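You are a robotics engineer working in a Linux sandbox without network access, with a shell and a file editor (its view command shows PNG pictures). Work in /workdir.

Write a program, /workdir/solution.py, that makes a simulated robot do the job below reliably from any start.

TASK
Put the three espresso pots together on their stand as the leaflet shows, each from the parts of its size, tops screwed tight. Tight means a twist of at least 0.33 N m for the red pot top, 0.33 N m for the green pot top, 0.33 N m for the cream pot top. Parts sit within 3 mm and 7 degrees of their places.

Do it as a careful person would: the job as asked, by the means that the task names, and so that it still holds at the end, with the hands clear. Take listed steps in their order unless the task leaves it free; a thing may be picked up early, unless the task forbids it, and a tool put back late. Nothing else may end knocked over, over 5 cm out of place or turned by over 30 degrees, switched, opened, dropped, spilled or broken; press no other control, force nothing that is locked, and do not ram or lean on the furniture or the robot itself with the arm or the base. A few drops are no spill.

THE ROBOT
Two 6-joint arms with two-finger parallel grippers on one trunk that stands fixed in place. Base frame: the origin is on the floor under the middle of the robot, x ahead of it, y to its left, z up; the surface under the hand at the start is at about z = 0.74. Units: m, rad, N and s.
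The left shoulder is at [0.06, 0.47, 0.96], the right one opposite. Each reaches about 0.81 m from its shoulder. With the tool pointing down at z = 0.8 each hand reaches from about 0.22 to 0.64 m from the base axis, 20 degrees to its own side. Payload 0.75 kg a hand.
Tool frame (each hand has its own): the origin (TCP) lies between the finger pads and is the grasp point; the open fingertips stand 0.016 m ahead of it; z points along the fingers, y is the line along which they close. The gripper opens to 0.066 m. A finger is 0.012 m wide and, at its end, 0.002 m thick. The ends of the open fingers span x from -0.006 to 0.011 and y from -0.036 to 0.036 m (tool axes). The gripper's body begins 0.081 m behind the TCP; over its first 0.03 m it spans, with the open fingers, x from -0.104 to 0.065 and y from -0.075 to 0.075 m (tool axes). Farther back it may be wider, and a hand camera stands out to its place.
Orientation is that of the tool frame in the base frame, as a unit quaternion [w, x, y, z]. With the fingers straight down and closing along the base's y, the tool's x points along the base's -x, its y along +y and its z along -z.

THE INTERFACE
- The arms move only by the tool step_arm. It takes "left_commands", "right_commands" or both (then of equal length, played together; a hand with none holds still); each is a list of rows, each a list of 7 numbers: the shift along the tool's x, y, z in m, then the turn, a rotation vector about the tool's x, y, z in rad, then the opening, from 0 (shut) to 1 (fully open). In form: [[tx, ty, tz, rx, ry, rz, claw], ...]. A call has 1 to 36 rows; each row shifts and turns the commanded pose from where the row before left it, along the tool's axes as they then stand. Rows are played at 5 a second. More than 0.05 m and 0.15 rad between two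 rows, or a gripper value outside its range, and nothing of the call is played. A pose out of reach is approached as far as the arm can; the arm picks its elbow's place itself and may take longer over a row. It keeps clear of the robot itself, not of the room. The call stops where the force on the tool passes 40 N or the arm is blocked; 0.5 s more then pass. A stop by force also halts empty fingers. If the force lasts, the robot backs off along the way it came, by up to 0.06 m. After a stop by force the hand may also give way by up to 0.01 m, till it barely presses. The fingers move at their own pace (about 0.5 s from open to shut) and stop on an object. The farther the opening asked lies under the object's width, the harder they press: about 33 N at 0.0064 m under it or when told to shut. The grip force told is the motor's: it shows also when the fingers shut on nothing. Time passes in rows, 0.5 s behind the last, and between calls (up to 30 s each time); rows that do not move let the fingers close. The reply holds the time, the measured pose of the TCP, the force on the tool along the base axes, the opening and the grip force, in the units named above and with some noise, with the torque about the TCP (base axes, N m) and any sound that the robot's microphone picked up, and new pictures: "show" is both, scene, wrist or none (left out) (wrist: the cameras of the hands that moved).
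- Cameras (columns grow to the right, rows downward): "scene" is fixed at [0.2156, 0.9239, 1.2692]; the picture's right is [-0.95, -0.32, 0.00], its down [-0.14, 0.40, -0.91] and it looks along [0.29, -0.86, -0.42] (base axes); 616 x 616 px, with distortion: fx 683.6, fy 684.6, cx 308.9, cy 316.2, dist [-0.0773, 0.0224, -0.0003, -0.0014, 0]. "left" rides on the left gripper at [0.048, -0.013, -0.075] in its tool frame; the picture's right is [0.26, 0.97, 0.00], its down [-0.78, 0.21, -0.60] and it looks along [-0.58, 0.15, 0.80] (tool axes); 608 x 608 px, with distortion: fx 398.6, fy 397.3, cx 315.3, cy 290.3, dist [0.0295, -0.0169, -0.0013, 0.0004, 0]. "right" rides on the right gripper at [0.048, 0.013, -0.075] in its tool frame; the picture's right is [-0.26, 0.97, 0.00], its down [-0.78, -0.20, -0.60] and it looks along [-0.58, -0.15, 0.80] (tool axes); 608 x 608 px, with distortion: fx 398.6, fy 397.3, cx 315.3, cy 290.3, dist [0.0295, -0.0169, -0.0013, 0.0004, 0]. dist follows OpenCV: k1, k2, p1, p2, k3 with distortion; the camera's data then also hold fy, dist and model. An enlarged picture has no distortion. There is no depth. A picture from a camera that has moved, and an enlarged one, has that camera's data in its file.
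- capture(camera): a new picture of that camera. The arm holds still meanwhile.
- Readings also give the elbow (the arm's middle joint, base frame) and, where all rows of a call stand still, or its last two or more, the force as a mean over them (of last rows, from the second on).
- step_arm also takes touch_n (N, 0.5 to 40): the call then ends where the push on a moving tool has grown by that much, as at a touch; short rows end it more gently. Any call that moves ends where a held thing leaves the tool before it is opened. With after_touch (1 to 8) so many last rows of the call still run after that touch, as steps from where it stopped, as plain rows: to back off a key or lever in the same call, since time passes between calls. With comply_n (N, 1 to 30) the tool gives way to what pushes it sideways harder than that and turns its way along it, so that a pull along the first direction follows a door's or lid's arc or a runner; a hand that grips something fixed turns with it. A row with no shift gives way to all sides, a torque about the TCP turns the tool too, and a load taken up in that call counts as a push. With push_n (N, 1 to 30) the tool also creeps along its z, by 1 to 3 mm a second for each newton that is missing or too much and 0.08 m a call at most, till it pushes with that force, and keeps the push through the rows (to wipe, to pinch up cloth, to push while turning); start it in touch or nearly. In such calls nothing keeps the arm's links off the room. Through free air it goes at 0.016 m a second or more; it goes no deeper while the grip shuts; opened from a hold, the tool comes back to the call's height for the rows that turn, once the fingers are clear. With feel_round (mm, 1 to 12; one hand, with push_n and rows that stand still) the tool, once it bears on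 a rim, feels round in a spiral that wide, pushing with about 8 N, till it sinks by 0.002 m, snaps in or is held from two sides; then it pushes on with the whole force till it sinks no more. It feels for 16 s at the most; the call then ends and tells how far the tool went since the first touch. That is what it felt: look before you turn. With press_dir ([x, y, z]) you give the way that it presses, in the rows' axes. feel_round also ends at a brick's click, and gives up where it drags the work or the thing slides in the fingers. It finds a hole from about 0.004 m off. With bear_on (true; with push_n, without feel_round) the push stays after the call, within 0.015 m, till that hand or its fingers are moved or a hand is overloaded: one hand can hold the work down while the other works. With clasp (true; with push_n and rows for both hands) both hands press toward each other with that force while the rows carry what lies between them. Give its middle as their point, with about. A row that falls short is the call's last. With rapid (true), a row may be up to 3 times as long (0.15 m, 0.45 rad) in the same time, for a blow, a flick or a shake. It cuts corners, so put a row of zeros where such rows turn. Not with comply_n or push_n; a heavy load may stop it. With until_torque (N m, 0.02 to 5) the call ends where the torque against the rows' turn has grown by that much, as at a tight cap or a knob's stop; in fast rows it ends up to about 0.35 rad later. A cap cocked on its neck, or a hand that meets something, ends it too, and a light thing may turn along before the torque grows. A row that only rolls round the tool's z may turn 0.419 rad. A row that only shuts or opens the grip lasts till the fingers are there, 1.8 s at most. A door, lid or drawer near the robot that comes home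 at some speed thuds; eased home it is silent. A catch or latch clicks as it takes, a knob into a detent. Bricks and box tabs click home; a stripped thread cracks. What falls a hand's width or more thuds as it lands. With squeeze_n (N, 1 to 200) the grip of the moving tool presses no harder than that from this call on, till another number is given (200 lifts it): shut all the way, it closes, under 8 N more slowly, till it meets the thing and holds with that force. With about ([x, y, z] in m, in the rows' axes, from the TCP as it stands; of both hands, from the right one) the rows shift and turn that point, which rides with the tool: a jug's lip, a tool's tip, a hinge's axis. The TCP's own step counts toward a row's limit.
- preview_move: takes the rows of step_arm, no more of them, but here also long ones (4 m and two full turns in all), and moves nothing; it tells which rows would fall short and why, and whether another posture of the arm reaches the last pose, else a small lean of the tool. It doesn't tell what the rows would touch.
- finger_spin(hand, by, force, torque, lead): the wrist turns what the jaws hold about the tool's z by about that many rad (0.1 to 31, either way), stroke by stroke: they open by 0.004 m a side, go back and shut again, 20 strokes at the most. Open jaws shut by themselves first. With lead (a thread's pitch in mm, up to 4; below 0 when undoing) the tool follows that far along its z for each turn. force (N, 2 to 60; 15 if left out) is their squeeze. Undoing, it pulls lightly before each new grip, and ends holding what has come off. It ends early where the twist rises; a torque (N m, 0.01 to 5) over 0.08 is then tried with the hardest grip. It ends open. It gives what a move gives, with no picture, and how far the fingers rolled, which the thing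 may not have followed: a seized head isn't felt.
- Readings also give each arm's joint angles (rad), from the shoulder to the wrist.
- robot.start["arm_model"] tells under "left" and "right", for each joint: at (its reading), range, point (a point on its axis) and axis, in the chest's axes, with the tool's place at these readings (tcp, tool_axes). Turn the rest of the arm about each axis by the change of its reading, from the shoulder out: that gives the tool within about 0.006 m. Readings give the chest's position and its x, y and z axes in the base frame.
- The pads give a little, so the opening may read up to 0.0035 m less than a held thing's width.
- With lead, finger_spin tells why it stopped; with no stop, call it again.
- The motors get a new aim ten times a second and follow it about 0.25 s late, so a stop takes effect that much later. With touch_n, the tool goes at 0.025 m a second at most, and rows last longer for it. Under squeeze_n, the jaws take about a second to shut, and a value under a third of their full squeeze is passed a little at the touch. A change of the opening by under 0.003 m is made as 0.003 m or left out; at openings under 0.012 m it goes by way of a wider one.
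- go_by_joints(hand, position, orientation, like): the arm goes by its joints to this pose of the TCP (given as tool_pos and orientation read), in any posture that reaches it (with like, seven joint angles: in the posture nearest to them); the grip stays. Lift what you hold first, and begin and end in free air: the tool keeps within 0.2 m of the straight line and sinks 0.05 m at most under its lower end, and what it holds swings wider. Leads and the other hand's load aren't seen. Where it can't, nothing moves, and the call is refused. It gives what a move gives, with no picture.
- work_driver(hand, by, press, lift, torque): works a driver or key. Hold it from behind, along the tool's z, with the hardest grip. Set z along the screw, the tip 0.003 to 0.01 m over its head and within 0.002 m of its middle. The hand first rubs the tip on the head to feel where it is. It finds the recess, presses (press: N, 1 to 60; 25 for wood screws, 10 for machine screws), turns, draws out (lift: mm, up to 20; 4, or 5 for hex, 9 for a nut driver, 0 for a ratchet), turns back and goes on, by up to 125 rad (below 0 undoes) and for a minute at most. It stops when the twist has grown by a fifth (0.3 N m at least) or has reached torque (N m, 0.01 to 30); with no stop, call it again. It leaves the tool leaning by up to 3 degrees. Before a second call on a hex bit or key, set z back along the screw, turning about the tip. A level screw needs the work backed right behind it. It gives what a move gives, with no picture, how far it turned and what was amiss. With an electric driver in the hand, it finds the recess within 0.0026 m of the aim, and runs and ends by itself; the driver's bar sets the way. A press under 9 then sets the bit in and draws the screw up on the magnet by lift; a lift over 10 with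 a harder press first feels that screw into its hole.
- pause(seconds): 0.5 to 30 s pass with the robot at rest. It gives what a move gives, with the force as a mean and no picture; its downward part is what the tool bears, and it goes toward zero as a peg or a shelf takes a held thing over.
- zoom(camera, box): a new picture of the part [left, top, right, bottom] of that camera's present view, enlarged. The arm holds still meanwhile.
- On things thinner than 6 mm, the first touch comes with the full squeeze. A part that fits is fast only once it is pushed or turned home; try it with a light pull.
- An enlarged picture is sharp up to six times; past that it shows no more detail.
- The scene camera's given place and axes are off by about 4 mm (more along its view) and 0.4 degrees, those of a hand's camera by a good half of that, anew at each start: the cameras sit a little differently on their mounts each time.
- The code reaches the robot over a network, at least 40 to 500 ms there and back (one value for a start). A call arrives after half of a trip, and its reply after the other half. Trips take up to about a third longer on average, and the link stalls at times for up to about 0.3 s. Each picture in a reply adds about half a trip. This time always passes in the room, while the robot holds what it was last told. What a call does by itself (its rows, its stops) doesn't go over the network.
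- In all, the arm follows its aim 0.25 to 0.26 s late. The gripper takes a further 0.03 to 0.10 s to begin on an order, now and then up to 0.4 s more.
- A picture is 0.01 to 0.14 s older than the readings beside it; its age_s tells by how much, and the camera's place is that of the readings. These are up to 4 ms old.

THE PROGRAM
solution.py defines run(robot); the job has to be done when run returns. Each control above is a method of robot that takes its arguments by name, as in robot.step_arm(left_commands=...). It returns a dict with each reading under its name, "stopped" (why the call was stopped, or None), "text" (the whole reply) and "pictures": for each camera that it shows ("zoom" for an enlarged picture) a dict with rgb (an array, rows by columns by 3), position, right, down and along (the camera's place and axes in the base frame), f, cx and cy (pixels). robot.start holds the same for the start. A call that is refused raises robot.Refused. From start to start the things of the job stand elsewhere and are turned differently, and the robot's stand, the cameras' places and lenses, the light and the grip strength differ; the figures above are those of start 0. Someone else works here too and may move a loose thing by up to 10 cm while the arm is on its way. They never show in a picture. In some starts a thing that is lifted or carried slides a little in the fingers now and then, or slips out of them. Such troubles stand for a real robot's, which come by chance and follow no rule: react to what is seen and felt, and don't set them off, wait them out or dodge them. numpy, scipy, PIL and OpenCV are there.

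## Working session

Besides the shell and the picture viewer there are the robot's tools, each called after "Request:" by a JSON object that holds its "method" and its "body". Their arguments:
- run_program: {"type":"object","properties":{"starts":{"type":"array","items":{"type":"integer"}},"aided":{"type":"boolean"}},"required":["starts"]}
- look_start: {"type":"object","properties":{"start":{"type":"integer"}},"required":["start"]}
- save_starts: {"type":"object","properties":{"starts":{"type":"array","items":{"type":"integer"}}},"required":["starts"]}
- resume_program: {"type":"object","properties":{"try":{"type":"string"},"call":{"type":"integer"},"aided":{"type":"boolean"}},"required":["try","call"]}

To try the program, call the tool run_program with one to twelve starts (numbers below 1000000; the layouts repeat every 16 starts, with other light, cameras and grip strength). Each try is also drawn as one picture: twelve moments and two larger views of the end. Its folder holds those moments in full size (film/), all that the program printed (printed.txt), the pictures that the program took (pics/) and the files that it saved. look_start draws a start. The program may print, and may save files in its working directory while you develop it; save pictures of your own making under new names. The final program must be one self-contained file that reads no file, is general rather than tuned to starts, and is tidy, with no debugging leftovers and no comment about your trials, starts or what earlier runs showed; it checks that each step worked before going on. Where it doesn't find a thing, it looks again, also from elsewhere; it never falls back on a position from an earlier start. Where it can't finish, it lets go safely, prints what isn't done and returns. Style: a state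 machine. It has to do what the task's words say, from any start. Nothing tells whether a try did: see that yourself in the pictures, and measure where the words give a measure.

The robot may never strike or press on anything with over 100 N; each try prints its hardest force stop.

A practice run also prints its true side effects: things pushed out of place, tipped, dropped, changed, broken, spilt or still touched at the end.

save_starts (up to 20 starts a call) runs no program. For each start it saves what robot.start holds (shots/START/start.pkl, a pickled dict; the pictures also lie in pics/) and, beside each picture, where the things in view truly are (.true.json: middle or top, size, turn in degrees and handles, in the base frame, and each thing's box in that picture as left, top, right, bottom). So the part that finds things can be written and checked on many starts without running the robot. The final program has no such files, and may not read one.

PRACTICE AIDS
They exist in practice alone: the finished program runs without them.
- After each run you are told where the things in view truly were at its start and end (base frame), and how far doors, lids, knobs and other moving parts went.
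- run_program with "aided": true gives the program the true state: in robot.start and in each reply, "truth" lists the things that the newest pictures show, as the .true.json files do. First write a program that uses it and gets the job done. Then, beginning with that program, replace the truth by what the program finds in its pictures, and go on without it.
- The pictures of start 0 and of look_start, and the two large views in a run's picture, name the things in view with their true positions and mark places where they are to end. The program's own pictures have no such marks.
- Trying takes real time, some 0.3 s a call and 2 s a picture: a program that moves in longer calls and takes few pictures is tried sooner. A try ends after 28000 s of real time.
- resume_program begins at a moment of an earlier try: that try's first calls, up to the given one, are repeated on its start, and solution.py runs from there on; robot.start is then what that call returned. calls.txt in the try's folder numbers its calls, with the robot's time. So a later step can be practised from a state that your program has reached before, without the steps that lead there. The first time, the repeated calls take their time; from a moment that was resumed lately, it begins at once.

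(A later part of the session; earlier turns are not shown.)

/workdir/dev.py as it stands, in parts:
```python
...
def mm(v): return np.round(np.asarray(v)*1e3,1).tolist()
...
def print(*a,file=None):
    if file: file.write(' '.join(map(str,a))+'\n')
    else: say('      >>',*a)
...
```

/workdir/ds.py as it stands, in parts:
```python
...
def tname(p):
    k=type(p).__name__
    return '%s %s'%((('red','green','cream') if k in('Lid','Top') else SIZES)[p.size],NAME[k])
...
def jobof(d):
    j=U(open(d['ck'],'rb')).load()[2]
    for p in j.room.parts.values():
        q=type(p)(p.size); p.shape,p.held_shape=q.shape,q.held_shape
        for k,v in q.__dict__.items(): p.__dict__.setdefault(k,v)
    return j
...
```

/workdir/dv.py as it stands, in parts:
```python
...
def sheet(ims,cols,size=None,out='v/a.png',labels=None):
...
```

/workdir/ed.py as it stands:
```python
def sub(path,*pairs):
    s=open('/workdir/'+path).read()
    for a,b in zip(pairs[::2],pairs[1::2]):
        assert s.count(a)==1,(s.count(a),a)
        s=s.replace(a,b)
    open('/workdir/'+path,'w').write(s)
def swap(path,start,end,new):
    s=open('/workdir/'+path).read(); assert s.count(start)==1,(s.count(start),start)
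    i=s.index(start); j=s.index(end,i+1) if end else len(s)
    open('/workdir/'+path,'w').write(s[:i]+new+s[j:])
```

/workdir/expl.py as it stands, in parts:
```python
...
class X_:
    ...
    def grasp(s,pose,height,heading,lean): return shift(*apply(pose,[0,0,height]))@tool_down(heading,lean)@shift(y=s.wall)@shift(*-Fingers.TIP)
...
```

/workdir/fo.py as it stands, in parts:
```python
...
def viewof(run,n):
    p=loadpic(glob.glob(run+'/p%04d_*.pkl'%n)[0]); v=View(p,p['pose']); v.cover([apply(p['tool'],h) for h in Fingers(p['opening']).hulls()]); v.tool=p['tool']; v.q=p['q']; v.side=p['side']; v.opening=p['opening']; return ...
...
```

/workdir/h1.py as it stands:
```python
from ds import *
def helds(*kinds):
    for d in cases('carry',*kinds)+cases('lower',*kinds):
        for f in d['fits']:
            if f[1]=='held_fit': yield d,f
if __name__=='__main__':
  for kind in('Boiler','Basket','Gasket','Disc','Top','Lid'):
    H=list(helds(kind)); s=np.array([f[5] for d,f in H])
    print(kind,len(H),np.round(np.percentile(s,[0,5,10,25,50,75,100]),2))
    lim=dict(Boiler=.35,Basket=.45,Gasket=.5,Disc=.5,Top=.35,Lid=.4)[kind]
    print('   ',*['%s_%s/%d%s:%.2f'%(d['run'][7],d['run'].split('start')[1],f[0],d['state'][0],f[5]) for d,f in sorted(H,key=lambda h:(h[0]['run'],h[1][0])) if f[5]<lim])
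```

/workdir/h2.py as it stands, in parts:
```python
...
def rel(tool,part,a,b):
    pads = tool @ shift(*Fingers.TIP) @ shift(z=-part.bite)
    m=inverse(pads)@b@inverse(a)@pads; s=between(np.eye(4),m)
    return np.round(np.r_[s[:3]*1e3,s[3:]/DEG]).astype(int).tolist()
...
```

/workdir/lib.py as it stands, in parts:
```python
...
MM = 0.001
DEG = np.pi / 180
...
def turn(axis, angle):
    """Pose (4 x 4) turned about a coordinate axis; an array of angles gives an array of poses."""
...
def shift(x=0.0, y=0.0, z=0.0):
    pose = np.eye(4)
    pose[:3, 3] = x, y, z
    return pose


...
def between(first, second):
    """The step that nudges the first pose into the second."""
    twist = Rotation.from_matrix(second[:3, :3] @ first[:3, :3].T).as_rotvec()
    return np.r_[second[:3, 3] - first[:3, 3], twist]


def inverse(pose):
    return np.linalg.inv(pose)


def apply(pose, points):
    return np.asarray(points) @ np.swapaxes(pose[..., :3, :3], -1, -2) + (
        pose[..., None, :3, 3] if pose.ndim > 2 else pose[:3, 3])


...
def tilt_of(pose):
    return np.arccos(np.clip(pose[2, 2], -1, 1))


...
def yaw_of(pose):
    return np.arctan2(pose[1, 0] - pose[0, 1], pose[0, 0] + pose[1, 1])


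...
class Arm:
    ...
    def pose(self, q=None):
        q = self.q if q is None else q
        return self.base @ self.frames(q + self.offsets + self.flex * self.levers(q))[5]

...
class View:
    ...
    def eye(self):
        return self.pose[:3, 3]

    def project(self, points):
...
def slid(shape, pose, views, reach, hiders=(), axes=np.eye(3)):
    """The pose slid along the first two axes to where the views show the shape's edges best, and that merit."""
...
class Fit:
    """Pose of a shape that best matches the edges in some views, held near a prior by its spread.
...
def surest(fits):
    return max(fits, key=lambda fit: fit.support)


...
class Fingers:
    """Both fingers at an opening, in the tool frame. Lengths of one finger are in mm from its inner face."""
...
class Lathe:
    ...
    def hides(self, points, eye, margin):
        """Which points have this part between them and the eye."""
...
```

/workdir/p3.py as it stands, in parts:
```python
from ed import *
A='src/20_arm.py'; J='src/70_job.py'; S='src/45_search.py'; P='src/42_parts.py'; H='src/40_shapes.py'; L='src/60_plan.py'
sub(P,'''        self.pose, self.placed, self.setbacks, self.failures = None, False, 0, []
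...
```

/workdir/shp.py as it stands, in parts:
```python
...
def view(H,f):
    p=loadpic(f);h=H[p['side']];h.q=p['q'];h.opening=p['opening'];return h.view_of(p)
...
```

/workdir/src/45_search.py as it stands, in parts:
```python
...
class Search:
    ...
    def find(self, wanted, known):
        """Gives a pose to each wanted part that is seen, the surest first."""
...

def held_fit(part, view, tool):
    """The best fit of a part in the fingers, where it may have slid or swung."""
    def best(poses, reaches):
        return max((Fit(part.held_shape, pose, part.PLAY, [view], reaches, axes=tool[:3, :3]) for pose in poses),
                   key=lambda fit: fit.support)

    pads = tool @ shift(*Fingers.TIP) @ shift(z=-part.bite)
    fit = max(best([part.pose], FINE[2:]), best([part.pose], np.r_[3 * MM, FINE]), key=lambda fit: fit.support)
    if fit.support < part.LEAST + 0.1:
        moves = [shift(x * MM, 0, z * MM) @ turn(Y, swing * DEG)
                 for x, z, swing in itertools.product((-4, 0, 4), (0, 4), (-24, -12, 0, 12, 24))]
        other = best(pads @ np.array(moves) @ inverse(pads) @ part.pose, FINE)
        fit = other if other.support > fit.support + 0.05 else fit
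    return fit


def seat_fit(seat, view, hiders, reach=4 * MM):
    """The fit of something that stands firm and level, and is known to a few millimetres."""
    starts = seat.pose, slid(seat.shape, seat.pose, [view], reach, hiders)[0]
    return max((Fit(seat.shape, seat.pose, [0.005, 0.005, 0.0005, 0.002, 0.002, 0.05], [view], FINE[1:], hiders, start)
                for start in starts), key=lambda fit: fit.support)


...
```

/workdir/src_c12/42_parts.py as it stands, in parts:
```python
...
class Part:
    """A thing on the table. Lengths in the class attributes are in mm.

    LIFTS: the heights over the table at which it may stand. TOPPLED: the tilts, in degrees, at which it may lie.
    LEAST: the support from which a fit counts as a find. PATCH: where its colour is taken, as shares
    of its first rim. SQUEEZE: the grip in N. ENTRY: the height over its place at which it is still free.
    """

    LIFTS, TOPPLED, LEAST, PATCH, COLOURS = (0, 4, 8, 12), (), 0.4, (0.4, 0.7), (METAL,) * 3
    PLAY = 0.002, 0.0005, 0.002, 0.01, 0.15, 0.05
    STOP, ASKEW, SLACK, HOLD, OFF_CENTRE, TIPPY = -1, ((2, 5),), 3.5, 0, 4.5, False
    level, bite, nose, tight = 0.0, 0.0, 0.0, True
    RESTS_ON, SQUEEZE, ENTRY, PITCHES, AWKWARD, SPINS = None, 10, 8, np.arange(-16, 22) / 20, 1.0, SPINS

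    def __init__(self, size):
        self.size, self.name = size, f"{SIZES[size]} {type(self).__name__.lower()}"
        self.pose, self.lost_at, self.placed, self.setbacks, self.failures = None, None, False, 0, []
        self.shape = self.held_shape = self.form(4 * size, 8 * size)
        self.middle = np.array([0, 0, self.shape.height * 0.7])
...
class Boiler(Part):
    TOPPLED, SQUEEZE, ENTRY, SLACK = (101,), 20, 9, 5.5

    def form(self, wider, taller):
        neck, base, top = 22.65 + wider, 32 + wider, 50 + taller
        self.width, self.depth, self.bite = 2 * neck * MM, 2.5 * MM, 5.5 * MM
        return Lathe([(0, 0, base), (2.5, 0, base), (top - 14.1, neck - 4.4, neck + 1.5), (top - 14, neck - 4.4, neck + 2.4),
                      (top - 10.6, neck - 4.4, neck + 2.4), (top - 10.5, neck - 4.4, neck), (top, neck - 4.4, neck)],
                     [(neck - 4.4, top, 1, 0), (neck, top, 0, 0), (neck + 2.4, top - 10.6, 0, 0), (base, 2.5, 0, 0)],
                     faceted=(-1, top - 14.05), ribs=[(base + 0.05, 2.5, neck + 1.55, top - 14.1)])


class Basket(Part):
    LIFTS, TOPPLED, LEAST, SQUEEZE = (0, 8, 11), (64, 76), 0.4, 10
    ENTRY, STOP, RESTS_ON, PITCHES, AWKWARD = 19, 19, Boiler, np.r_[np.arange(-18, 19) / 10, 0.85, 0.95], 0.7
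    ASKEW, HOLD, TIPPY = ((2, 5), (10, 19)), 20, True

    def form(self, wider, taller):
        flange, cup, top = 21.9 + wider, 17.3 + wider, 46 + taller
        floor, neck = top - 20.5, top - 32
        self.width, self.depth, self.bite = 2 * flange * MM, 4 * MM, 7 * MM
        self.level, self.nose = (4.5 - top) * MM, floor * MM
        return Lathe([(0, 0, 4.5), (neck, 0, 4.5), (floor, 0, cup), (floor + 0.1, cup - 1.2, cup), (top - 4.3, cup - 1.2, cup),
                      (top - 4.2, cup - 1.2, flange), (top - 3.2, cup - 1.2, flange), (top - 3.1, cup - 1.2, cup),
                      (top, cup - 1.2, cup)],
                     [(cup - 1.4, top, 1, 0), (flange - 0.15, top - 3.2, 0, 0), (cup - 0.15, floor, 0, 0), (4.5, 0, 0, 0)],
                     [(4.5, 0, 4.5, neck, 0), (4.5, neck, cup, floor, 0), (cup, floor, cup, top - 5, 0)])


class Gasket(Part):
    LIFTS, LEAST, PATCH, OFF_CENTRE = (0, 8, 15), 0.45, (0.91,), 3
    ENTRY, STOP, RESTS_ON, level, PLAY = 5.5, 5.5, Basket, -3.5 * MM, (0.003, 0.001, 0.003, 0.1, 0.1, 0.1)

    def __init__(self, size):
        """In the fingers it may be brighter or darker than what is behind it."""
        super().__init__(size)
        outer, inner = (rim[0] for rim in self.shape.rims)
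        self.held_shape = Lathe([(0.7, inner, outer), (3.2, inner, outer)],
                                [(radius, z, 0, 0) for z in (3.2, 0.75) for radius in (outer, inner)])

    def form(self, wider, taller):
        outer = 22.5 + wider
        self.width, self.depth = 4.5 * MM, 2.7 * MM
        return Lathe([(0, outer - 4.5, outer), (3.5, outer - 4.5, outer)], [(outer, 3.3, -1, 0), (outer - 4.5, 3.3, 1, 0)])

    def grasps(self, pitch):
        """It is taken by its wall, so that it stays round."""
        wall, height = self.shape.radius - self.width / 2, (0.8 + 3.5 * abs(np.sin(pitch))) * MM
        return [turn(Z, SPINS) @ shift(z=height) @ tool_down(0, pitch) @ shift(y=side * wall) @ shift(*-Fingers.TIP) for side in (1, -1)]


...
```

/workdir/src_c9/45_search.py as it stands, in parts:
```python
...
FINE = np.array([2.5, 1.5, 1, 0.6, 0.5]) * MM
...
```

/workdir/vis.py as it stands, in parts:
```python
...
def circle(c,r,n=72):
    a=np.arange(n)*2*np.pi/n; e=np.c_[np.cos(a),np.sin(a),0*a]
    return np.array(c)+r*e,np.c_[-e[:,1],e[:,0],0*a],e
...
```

View /workdir/v/a.png

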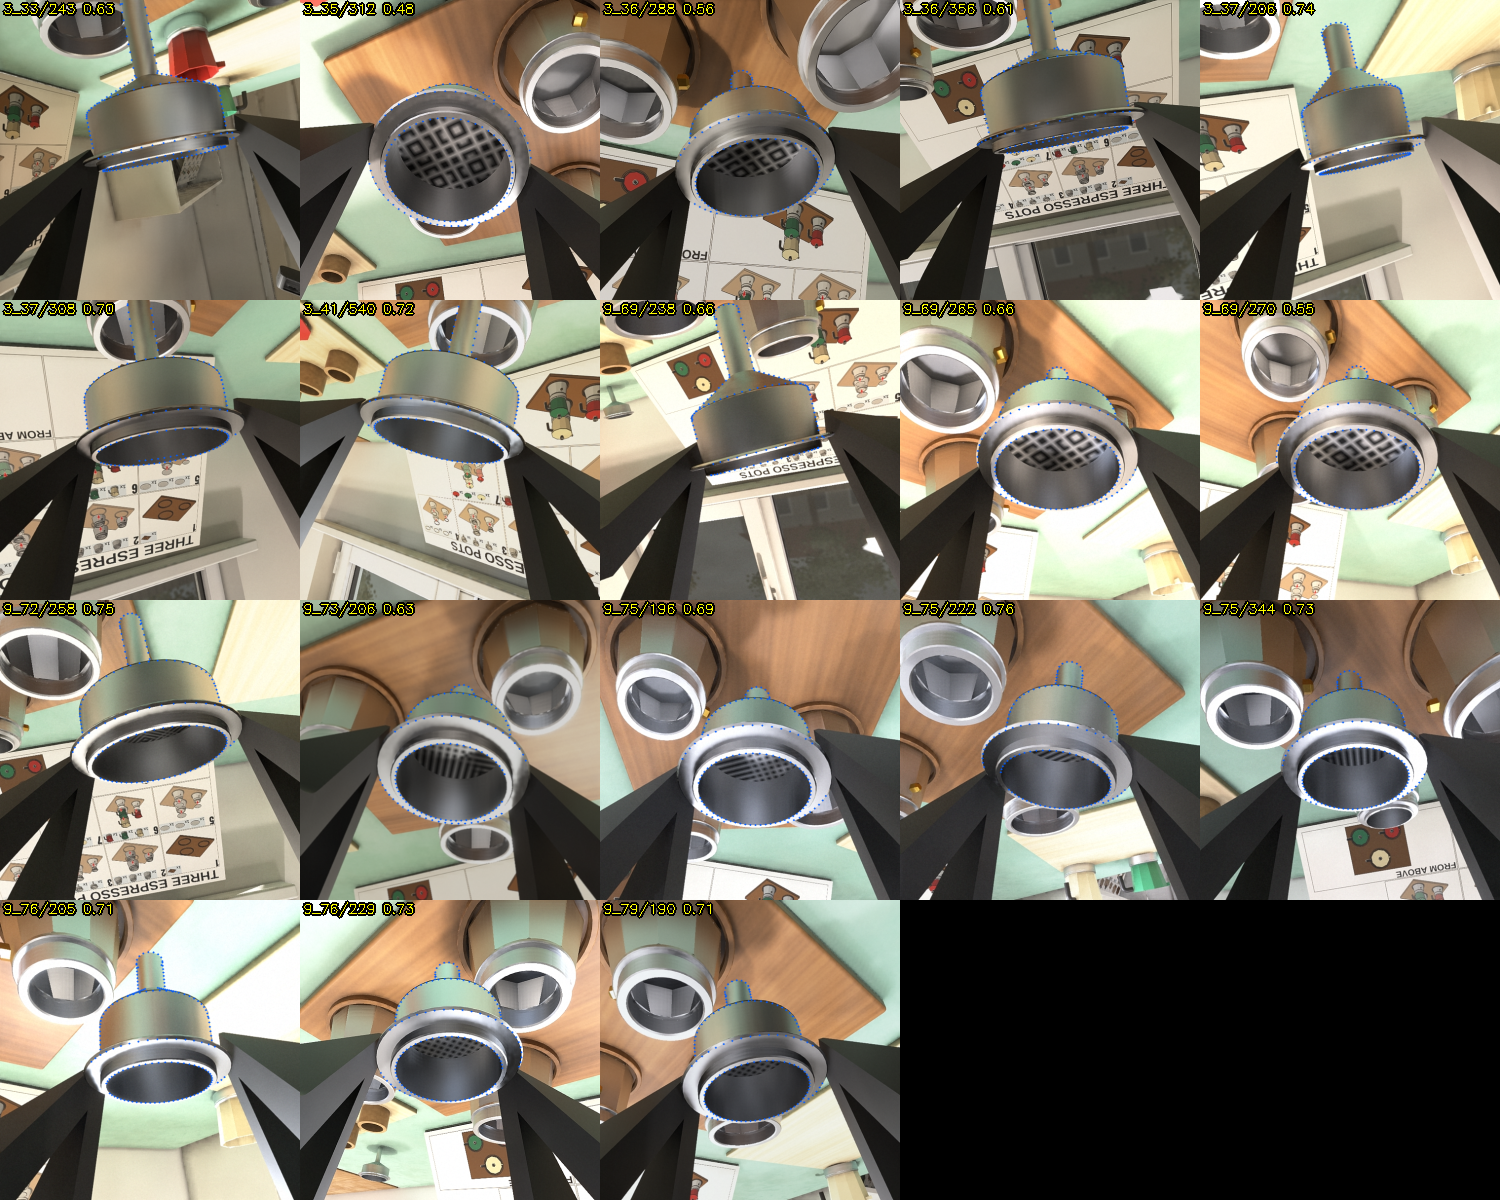

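```bash
cd /workdir; cp -r src src_c13; python3 - <<'E'
from ed import *
swap('src/45_search.py','def held_fit(','def seat_fit(','''def held_fit(part, view, tool):
    """The best fit of a part in the fingers, where it may have slid, swung or tipped."""
    shape, axes = part.held_shape, tool[:3, :3]
    fit = surest(Fit(shape, part.pose, part.PLAY, [view], reaches, axes=axes) for reaches in (FINE[2:], np.r_[3 * MM, FINE]))
    if fit.support < part.CLEAR:
        upward = part.pose[:3, Z] @ axes
        pads = tool @ shift(*Fingers.TIP) @ shift(z=-part.bite) @ turn(Y, np.arctan2(upward[X], upward[Z]))
        moves = [shift(x * MM) @ turn(Y, swing * DEG) @ turn(X, tip * DEG)
                 for x, swing, tip in itertools.product((-3, 0, 3), range(-30, 31, 10), part.TIPS)]
        finds = sorted((slid(shape, pose, [view], 8 * MM, axes=axes) for pose in pads @ np.array(moves) @ inverse(pads) @ part.pose),
                       key=lambda find: -find[1])
        other = surest(Fit(shape, pose, [0.002, 0.001, 0.002, 0.1, 0.1, 0.1], [view], FINE[1:], axes=axes) for pose, _ in finds[:12])
        fit = other if other.support > max(fit.support + 0.03, part.CLEAR - 0.2) else fit
    if not part.shape.faceted[1]:
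        fit.pose = fit.pose @ turn(Z, -yaw_of(inverse(part.pose) @ fit.pose))
    return fit


''')
sub('src/42_parts.py','''    PLAY = 0.002, 0.0005, 0.002, 0.01, 0.15, 0.05
''','''    PLAY, TIPS, CLEAR = (0.002, 0.0005, 0.002, 0.01, 0.15, 0.05), (-7, 0, 7), 0.65
''','ASKEW, HOLD, TIPPY = ((2, 5), (10, 19)), 20, True','ASKEW, HOLD, TIPPY, TIPS = ((2, 5), (10, 19)), 20, True, range(-21, 22, 7)',
'''    LIFTS, LEAST, PATCH, OFF_CENTRE = (0, 8, 15), 0.45, (0.91,), 3
''','''    LIFTS, LEAST, PATCH, OFF_CENTRE, TIPS = (0, 8, 15), 0.45, (0.91,), 3, range(-30, 31, 10)
''','TOPPLED, SQUEEZE, ENTRY, SLACK = (101,), 20, 9, 5.5','TOPPLED, SQUEEZE, ENTRY, SLACK, CLEAR = (101,), 20, 9, 5.5, 0.55')
E
./build.sh dev.py
cat > h3.py <<'E'
from h1 import *
from h2 import rel
import time
for kind in sys.argv[2:]:
  ims=[];lab=[];S=[]
  for d,f in sorted(helds(kind),key=lambda h:(h[0]['run'],h[1][0])):
    if d['state']!='carry' or f[5]>=float(sys.argv[1]): continue
    j=jobof(d); p=j.part; v=viewof(d['run'],f[0]); t0=time.time(); p.pose=f[3]
    w=held_fit(p,v,v.tool); T=d['T'].get(tname(p))
    if T is None: T=(np.zeros(3),-1)
    c=lambda pose: mm(apply(pose,[0,0,p.shape.height/2])-T[0])[2]
    nm='%s_%s/%d'%(d['run'][7],d['run'].split('start')[1],f[0])
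    S.append((tilt_of(f[4])/DEG-T[1],tilt_of(w.pose)/DEG-T[1]))
    if abs(w.support-f[5])>.02 or w.support<p.CLEAR-.2 or abs(S[-1][1])>3:
      print(nm,'p%.2f'%np.arccos(-j.way.grasp[2,2]),'old %.2f'%f[5],rel(v.tool,p,f[3],f[4]),'new %.2f'%w.support,rel(v.tool,p,f[3],w.pose),'tilt %.0f>%.0f/%s'%(tilt_of(f[4])/DEG,tilt_of(w.pose)/DEG,T[1]),c(f[4]),c(w.pose),'%.1fs'%(time.time()-t0),flush=True)
      im=v.rgb.copy()
      for u in v.project(apply(w.pose,w.outlines[0].local)): cv2.circle(im,(int(u[0]*16),int(u[1]*16)),22,(0,90,255),-1,cv2.LINE_AA,4)
      ims.append(im); lab.append(nm+' %.2f'%w.support)
  print(kind,len(S),np.percentile(np.abs(S),[50,90],axis=0))
  if ims: sheet(ims[:20],5,300,labels=lab[:20],out='v/%s.png'%kind)
E
(python3 h3.py .65 Top > /tmp/o1 &  python3 h3.py .5 Boiler > /tmp/o2; python3 h3.py .65 Disc Lid >> /tmp/o2; wait); cat /tmp/o1 /tmp/o2
```

```text
3_0/516 p0.81 old 0.34 [3, 0, -3, 0, -1, 0] new 0.29 [1, 2, -1, 0, -1, -1] tilt 1>1/1 1.4 0.8 1.2s
3_34/625 p0.61 old 0.48 [0, 1, 1, -2, -1, -1] new 0.44 [0, 1, 1, -2, -1, -1] tilt 2>2/-1 882.1 882.2 1.2s
3_38/662 p0.62 old 0.63 [0, 0, 0, 4, -2, 0] new 0.63 [0, 0, 0, 4, -2, 0] tilt 4>4/-1 871.0 871.0 1.7s
3_38/1013 p0.81 old 0.44 [0, 0, -1, -3, -1, -3] new 0.49 [0, 0, -1, -4, 0, -3] tilt 2>1/-1 883.4 883.6 1.6s
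3_38/1288 p0.71 old 0.32 [4, 1, 0, -2, 23, -2] new 0.20 [0, 0, 0, 0, 0, 1] tilt 23>1/-1 894.7 892.4 0.8s
3_38/1294 p0.71 old 0.26 [0, 0, 1, -1, 0, 0] new 0.25 [0, 0, 0, 0, 0, 0] tilt 1>0/-1 892.9 893.5 0.6s
3_38/1300 p0.71 old 0.29 [-5, 0, 1, 0, 1, 0] new 0.26 [0, 0, 0, 0, 0, 0] tilt 1>1/-1 899.2 895.3 0.7s
3_38/1306 p0.71 old 0.30 [0, 0, 0, 0, 0, 0] new 0.33 [0, 0, 0, 0, 0, 0] tilt 0>0/-1 893.1 893.1 0.5s
3_38/1312 p0.71 old 0.31 [0, 0, -1, 1, 0, 0] new 0.32 [0, 0, 0, 0, 0, 0] tilt 0>0/-1 894.0 893.0 0.5s
3_38/1318 p0.71 old 0.29 [0, 0, 0, 0, 0, 0] new 0.31 [0, 0, 0, 0, 0, 0] tilt 1>1/-1 893.2 892.8 0.5s
3_38/1324 p0.71 old 0.39 [1, -1, -1, -1, -25, 2] new 0.29 [0, 0, 0, 0, 0, 0] tilt 25>0/-1 894.1 892.9 0.7s
8_51/783 p0.42 old 0.41 [-1, -1, 0, -1, -2, -1] new 0.41 [-1, -1, 0, -1, -2, -1] tilt 1>1/2 1.5 1.5 1.0s
9_68/464 p0.81 old 0.64 [0, 1, -1, 6, -1, 5] new 0.64 [0, 1, -1, 6, -1, 5] tilt 2>2/-1 868.2 868.2 0.7s
9_70/840 p0.71 old 0.39 [0, 0, 0, -1, -1, 0] new 0.39 [0, 0, 0, -1, -1, 0] tilt 1>1/-1 891.4 891.4 0.5s
9_71/814 p0.71 old 0.54 [0, 0, 0, -3, 1, -4] new 0.70 [0, 0, 0, -3, 0, -4] tilt 0>1/-1 877.6 877.6 1.7s
9_73/623 p0.61 old 0.23 [0, -1, 0, 1, -1, 0] new 0.23 [0, -1, 0, 1, -1, 0] tilt 1>1/-1 877.9 877.9 1.1s
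9_73/628 p0.61 old 0.24 [-1, -1, 0, 2, -1, 2] new 0.24 [-1, -1, 0, 2, -1, 2] tilt 1>1/-1 883.0 883.0 1.1s
9_73/633 p0.61 old 0.25 [-1, -1, 0, 2, -1, 2] new 0.25 [-1, -1, 0, 2, -1, 2] tilt 1>1/-1 881.9 881.9 1.5s
9_73/667 p0.81 old 0.45 [0, 0, 0, -5, -2, -2] new 0.45 [0, 0, 0, -5, -2, -2] tilt 3>3/-1 891.8 891.8 0.7s
9_75/510 p0.81 old 0.22 [1, 1, -1, 1, -1, -1] new 0.22 [1, 1, -1, 1, -1, -1] tilt 2>2/-1 884.1 884.1 1.2s
9_75/515 p0.81 old 0.29 [0, 2, 4, 0, 24, -1] new 0.21 [0, -1, 0, 2, -1, 0] tilt 24>1/-1 881.8 880.6 1.6s
9_75/520 p0.81 old 0.35 [1, 1, 0, 0, 0, -1] new 0.52 [2, -1, -4, 1, -32, 0] tilt 1>32/-1 885.4 888.6 0.5s
9_75/542 p0.81 old 0.33 [0, 0, -3, -1, -1, 0] new 0.33 [0, 0, -3, -1, -1, 0] tilt 0>0/-1 868.2 868.2 0.5s
9_75/547 p0.81 old 0.35 [0, 0, 0, 0, 0, 0] new 0.35 [0, 0, 0, 0, 0, 0] tilt 2>2/-1 877.1 877.1 0.5s
9_75/552 p0.81 old 0.33 [0, 0, 0, 0, 0, 0] new 0.33 [0, 0, 0, 0, 0, 0] tilt 1>1/-1 879.9 879.9 0.8s
9_75/557 p0.81 old 0.29 [0, 0, 0, -1, 1, -1] new 0.29 [0, 0, 0, -1, 1, -1] tilt 2>2/-1 879.7 879.7 1.0s
9_75/564 p0.81 old 0.32 [0, 0, 0, 0, 0, 0] new 0.32 [0, 0, 0, 0, 0, 0] tilt 17>17/-1 886.4 886.4 1.2s
9_75/571 p0.81 old 0.35 [0, 0, 1, -1, 1, 0] new 0.35 [0, 0, 1, -1, 1, 0] tilt 2>2/-1 812.3 812.3 0.8s
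9_76/644 p0.81 old 0.35 [1, 0, 1, -3, -1, 1] new 0.35 [1, 0, 1, -3, -1, 1] tilt 3>3/-1 881.1 881.1 0.7s
9_78/551 p0.81 old 0.30 [1, 0, -1, 0, -12, 1] new 0.75 [0, -1, -1, 1, -9, 2] tilt 11>8/8 0.7 1.2 0.6s
Top 40 [[2.17  1.959]
 [5.96  3.648]]
3_36/111 p0.70 old 0.30 [-5, 1, 3, 0, 4, -1] new 0.17 [1, -1, -1, 0, -2, 1] tilt 4>2/3 3.1 1.8 1.8s
3_39/208 p0.70 old 0.50 [3, 0, -1, 0, 1, 0] new 0.52 [2, 0, 1, -1, 0, -1] tilt 1>1/0 0.0 -0.9 1.0s
3_40/107 p0.70 old 0.49 [-1, 0, 3, 0, 1, 0] new 0.53 [0, 0, 0, 0, 0, 0] tilt 2>0/0 -0.6 1.3 2.1s
3_40/144 p0.90 old 0.46 [3, -1, 0, 0, 0, 1] new 0.49 [3, -1, 0, -1, 0, 1] tilt 1>2/3 -0.4 -0.3 1.5s
3_42/185 p0.60 old 0.46 [0, 0, -1, 0, 0, 0] new 0.50 [-1, 0, 0, 0, 1, -1] tilt 0>1/0 0.5 0.2 1.4s
8_57/167 p0.65 old 0.37 [1, 0, 1, 0, 0, -1] new 0.41 [0, 0, 0, 1, -1, -1] tilt 0>1/2 0.3 0.9 1.8s
8_57/191 p0.65 old 0.39 [0, 0, 3, 0, 1, 0] new 0.45 [0, 0, 3, -2, 0, -2] tilt 1>1/1 0.7 0.5 1.6s
9_69/116 p0.40 old 0.47 [0, 0, 0, 0, 0, 1] new 0.55 [1, 0, -1, 1, 0, 1] tilt 1>0/1 1.5 2.1 1.1s
9_71/146 p0.75 old 0.44 [1, 1, 0, 0, 1, -1] new 0.57 [3, 1, -4, 0, 1, -1] tilt 1>2/1 -1.1 0.3 0.9s
9_74/156 p0.60 old 0.48 [0, 0, 0, 0, 1, 0] new 0.52 [-1, 0, 2, 0, 0, -1] tilt 1>0/0 1.7 0.7 1.1s
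Boiler 24 [[0.527 0.518]
 [1.581 1.082]]
3_33/482 p0.70 old 0.59 [0, 0, -2, 0, 0, 0] new 0.69 [-1, 0, 0, 0, 0, 0] tilt 5>4/4 1.6 1.4 0.4s
9_69/632 p0.40 old 0.56 [-3, 0, 2, 0, -10, 4] new 0.64 [-2, 1, 0, -1, -10, 0] tilt 12>12/15 105.8 106.6 0.4s
Disc 2 [[1.895 1.894]
 [2.79  3.011]]
3_33/877 p0.70 old 0.61 [0, 0, 0, 0, 0, 0] new 0.65 [0, 0, 0, 0, 0, 0] tilt 1>1/1 1.0 0.7 0.5s
3_33/904 p0.90 old 0.47 [-1, 0, 0, 0, -2, 0] new 0.62 [-2, 0, 0, 0, 0, 0] tilt 2>0/0 0.5 0.9 1.3s
3_33/964 p1.05 old 0.56 [1, 0, -1, 0, 0, 0] new 0.65 [1, 0, 0, 0, 0, 0] tilt 1>1/1 -0.2 -0.4 0.7s
3_34/952 p0.30 old 0.61 [0, 0, 0, 0, 1, 0] new 0.55 [0, 0, 0, 0, 0, 0] tilt 2>1/1 1.6 1.3 0.7s
3_34/978 p0.55 old 0.52 [0, 0, 0, 0, 0, 0] new 0.61 [0, 0, 0, 0, 0, 0] tilt 1>0/0 1.2 1.0 0.7s
3_34/1009 p0.80 old 0.51 [1, 0, 0, 0, 0, 0] new 0.58 [1, 0, 0, 0, 0, 0] tilt 0>0/0 0.8 0.7 0.7s
3_35/1235 p0.65 old 0.54 [0, 0, 0, 0, 0, 0] new 0.62 [0, 0, 0, 0, 0, 0] tilt 1>1/1 0.7 0.7 0.6s
3_36/842 p0.40 old 0.62 [0, 0, 0, 0, 0, 0] new 0.55 [1, 0, 0, 0, -2, 0] tilt 1>2/0 0.6 0.1 0.8s
3_37/769 p0.95 old 0.57 [0, 0, 0, 0, 0, 0] new 0.69 [0, 0, 0, 0, 0, 0] tilt 0>0/0 0.1 0.2 0.0s
3_38/1364 p0.65 old 0.55 [0, 0, 0, 0, 0, 1] new 0.63 [0, 0, 0, -1, 0, 0] tilt 1>1/1 0.7 0.6 0.6s
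3_38/1417 p1.00 old 0.45 [0, 0, 0, 0, 0, 0] new 0.58 [0, 0, 0, 0, 0, 0] tilt 0>0/0 0.3 0.6 0.5s
3_42/813 p0.45 old 0.58 [0, 0, 0, 0, 0, 0] new 0.66 [0, 0, 0, 0, 0, 0] tilt 0>0/0 0.5 0.2 0.0s
8_51/994 p0.60 old 0.56 [1, 0, 0, 0, 0, 0] new 0.68 [1, 0, 0, 0, 0, 0] tilt 0>0/0 0.2 0.2 0.0s
8_57/887 p0.65 old 0.44 [0, 0, 0, 0, -1, 0] new 0.59 [-1, 0, 0, 0, 0, 0] tilt 0>1/1 -0.4 -0.1 0.5s
8_57/951 p0.85 old 0.60 [-1, 0, 0, 0, 0, 0] new 0.72 [-1, 0, 0, 0, 0, 0] tilt 2>2/2 1.1 1.1 0.6s
9_68/1032 p0.50 old 0.61 [-1, 0, 1, 0, 0, -1] new 0.64 [-1, 0, 1, 0, 0, 0] tilt 0>0/0 0.6 0.6 0.5s
9_70/1048 p0.70 old 0.56 [0, 0, 0, 0, -1, 0] new 0.61 [-1, 0, 0, 0, 0, 0] tilt 1>0/0 -0.2 0.2 0.5s
9_73/1155 p0.30 old 0.55 [-1, 0, 0, 0, 0, 0] new 0.48 [0, 0, -1, 0, -1, 0] tilt 0>1/0 0.3 0.6 0.6s
9_79/765 p0.50 old 0.64 [-1, 0, 1, 0, 1, 0] new 0.53 [0, 0, 0, 0, -1, 0] tilt 2>0/2 -0.4 -0.6 0.7s
9_79/788 p0.65 old 0.56 [0, 0, -1, 0, -1, 0] new 0.65 [-1, 0, 0, 0, 0, 0] tilt 1>0/0 1.1 1.3 0.8s
Lid 42 [[0.356 0.326]
 [1.041 0.957]]
```

```bash
cd /workdir; python3 fo.py 043_start0 516 043_start38 1288 1013 049_start73 623 667 049_start75 510 542 049_start76 644 049_start70 840 048_start51 783 049_start78 551 043_start36 111
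```

```text
(no output)
```

View /workdir/v/a.png

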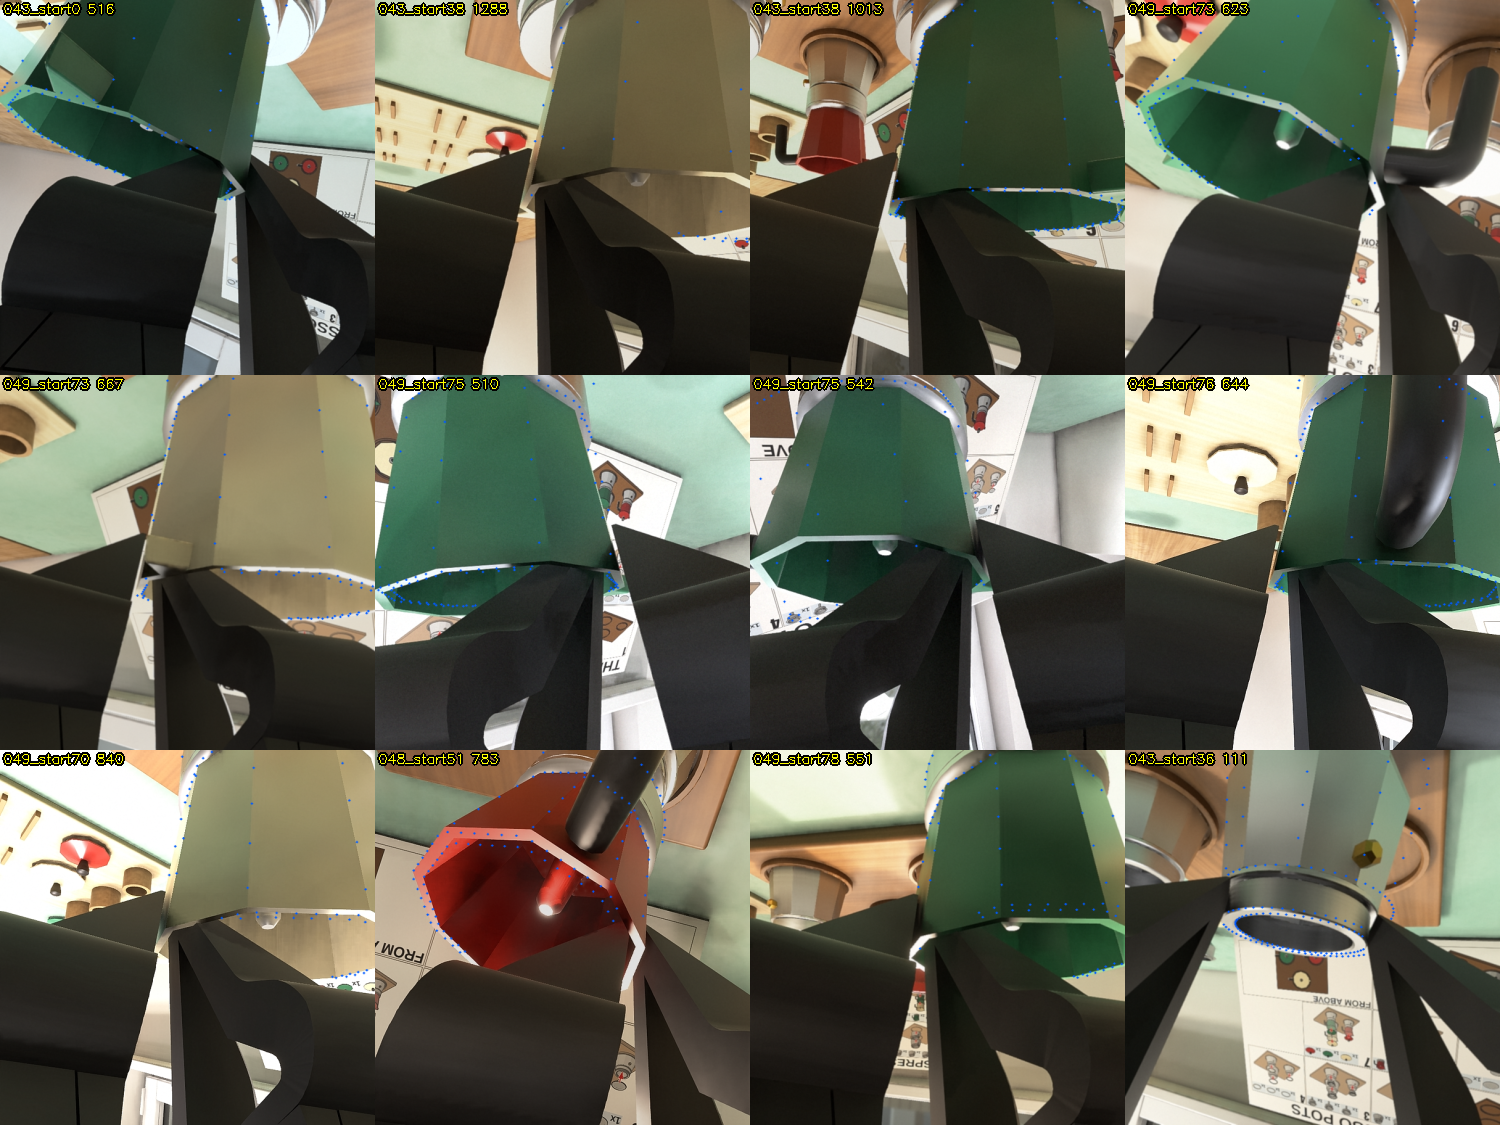

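```bash
cd /workdir; cat > h4.py <<'E'
from h1 import *
from h2 import rel
import time
want=sys.argv[1:]
ims=[];lab=[]
for d,f in sorted(helds('Top','Boiler'),key=lambda h:(h[0]['run'],h[1][0])):
    nm='%s_%s/%d'%(d['run'][7],d['run'].split('start')[1],f[0])
    if nm not in want: continue
    j=jobof(d); part=j.part; view=viewof(d['run'],f[0]); t0=time.time(); part.pose=f[3]; tool=view.tool; shape=part.held_shape; axes=tool[:3,:3]
    upward = part.pose[:3, Z] @ axes
    pads = tool @ shift(*Fingers.TIP) @ shift(z=-part.bite) @ turn(Y, np.arctan2(upward[X], upward[Z]))
    moves = [shift(x * MM) @ turn(Y, swing * DEG) @ turn(X, tip * DEG)@turn(Z,w*DEG) for x, swing, tip,w in itertools.product((-6,-3, 0, 3,6), range(-15, 16, 5), (-5,0,5),(-18,-12,-6,0,6,12,18))]
    finds = sorted((slid(shape, pose, [view], 6 * MM, axes=axes) for pose in pads @ np.array(moves) @ inverse(pads) @ part.pose), key=lambda find: -find[1])
    F=[Fit(shape, pose, [0.002, 0.001, 0.002, 0.1, 0.1, 0.1], [view], FINE[1:], axes=axes) for pose, _ in finds[:60]]
    w=surest(F); s=between(np.eye(4),inverse(pads)@w.pose@inverse(part.pose)@pads)
    print(nm,'old %.2f'%f[5],'new %.2f n%d rank %d'%(w.support,w.count,F.index(w)),np.round(np.r_[s[:3]*1e3,s[3:]/DEG]),'open',mm(view.opening),'%.0fs'%(time.time()-t0),flush=True)
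    im=view.rgb.copy()
    for u in view.project(apply(w.pose,w.outlines[0].local)): cv2.circle(im,(int(u[0]*16),int(u[1]*16)),22,(0,90,255),-1,cv2.LINE_AA,4)
    ims.append(im); lab.append(nm+' %.2f'%w.support)
sheet(ims,4,375,labels=lab)
E
python3 h4.py 3_0/516 3_38/1288 3_38/1013 9_73/623 9_73/667 9_75/510 9_76/644 9_70/840 8_51/783 3_36/111 3_34/625 8_57/167
```

```text
3_0/516 old 0.34 new 0.73 n93 rank 10 [-0.  0. -0. -1. -0. -6.] open 5.1 7s
3_34/625 old 0.48 new 0.48 n93 rank 3 [-3. -3.  2.  1. -0.  2.] open 3.9 6s
3_36/111 old 0.30 new 0.33 n149 rank 2 [  9.  -3.   1.  -5.   6. -13.] open 50.2 11s
3_38/1013 old 0.44 new 0.66 n91 rank 2 [-2. -0.  1.  0. -1.  5.] open 5.3 6s
3_38/1288 old 0.32 new 0.34 n40 rank 39 [ 6.  2.  1. -1. 16.  1.] open 3.5 5s
8_51/783 old 0.41 new 0.73 n112 rank 15 [-0.  0. -0. -1. -3.  0.] open 3.4 7s
8_57/167 old 0.37 new 0.45 n151 rank 28 [ 0.  0. -1. -2. -1. 17.] open 53.6 10s
9_70/840 old 0.39 new 0.48 n22 rank 33 [ 5.  3.  3. -0. 16.  7.] open 3.6 5s
9_73/623 old 0.23 new 0.75 n99 rank 0 [  5.  -2.   0.  -2.   0. -11.] open 3.8 6s
9_73/667 old 0.45 new 0.37 n87 rank 20 [-0. -1.  2.  1. -5.  3.] open 4.6 6s
9_75/510 old 0.22 new 0.71 n98 rank 32 [-1.  0.  0. -4. -3. -5.] open 5.2 5s
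9_76/644 old 0.35 new 0.67 n81 rank 12 [-1.  0.  0.  4. -2.  5.] open 5.4 5s
```

View /workdir/v/a.png

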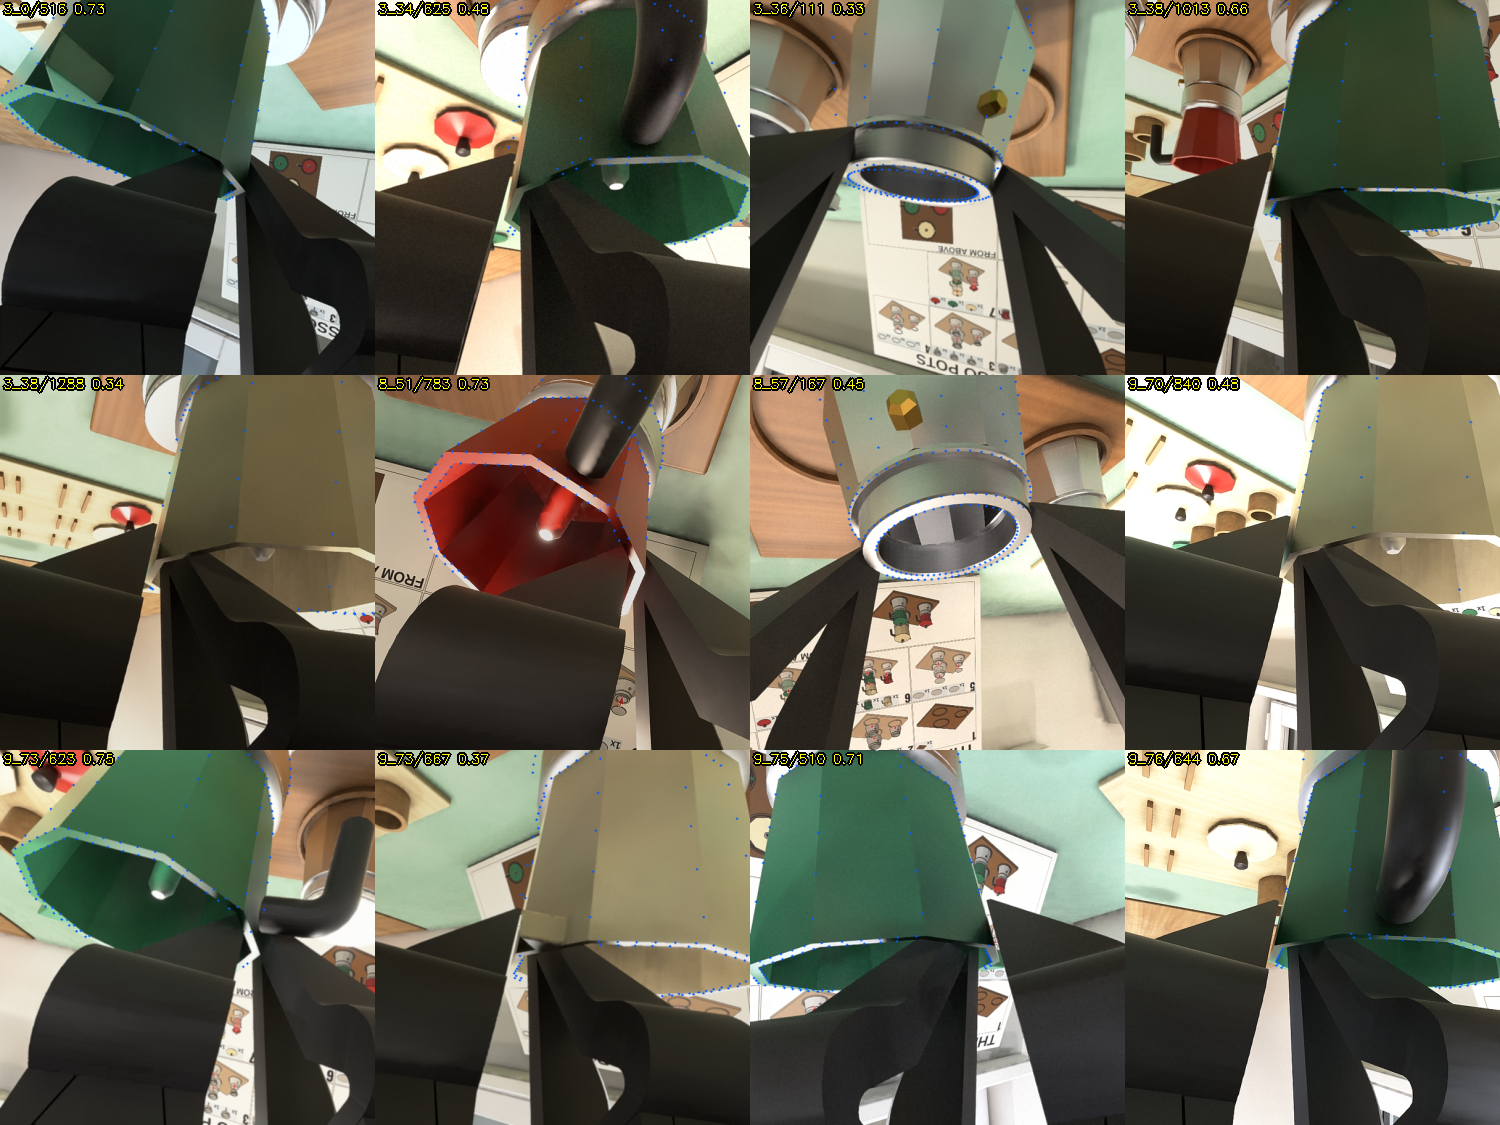

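```bash
cd /workdir; cat > h5.py <<'E'
from h1 import *
want=sys.argv[1:]
ims=[];lab=[]
for d,f in sorted(helds('Top','Boiler'),key=lambda h:(h[0]['run'],h[1][0])):
    nm='%s_%s/%d'%(d['run'][7],d['run'].split('start')[1],f[0])
    if nm not in want: continue
    j=jobof(d); part=j.part; view=viewof(d['run'],f[0]); pose=f[3]
    im=view.rgb.copy(); im[view.covered>0]=im[view.covered>0]//2+[0,0,100]
    eye=apply(inverse(pose),view.eye); R=part.shape.rings[:,:3]; h=part.shape.hides(R,eye,0); print(nm,mm(eye),view.focal,view.centre)
    for u,k in zip(view.project(apply(pose,R)),h): cv2.circle(im,(int(u[0]*16),int(u[1]*16)),28,(255,0,0) if k else (0,90,255),-1,cv2.LINE_AA,4)
    ims.append(im); lab.append(nm)
sheet(ims,3,500,labels=lab)
E
python3 h5.py 3_38/1288 9_73/667 9_70/840 3_36/111 3_34/625 9_75/510
```

```text
3_34/625 [95.8, -10.0, 105.5] [519.1 519.1] [230.5 374.1]
3_36/111 [-86.6, 13.2, 90.1] [471. 471.] [277.9 339.5]
3_38/1288 [41.7, 93.2, 104.1] [486.1 486.1] [254.4 350.2]
9_70/840 [41.4, 91.9, 103.4] [476.6 476.6] [261.2 343.3]
9_73/667 [-79.8, 76.8, 94.7] [506.2 506.2] [239.8 364.7]
9_75/510 [-16.5, -98.6, 84.2] [484.2 484.2] [379.6 348.9]
```

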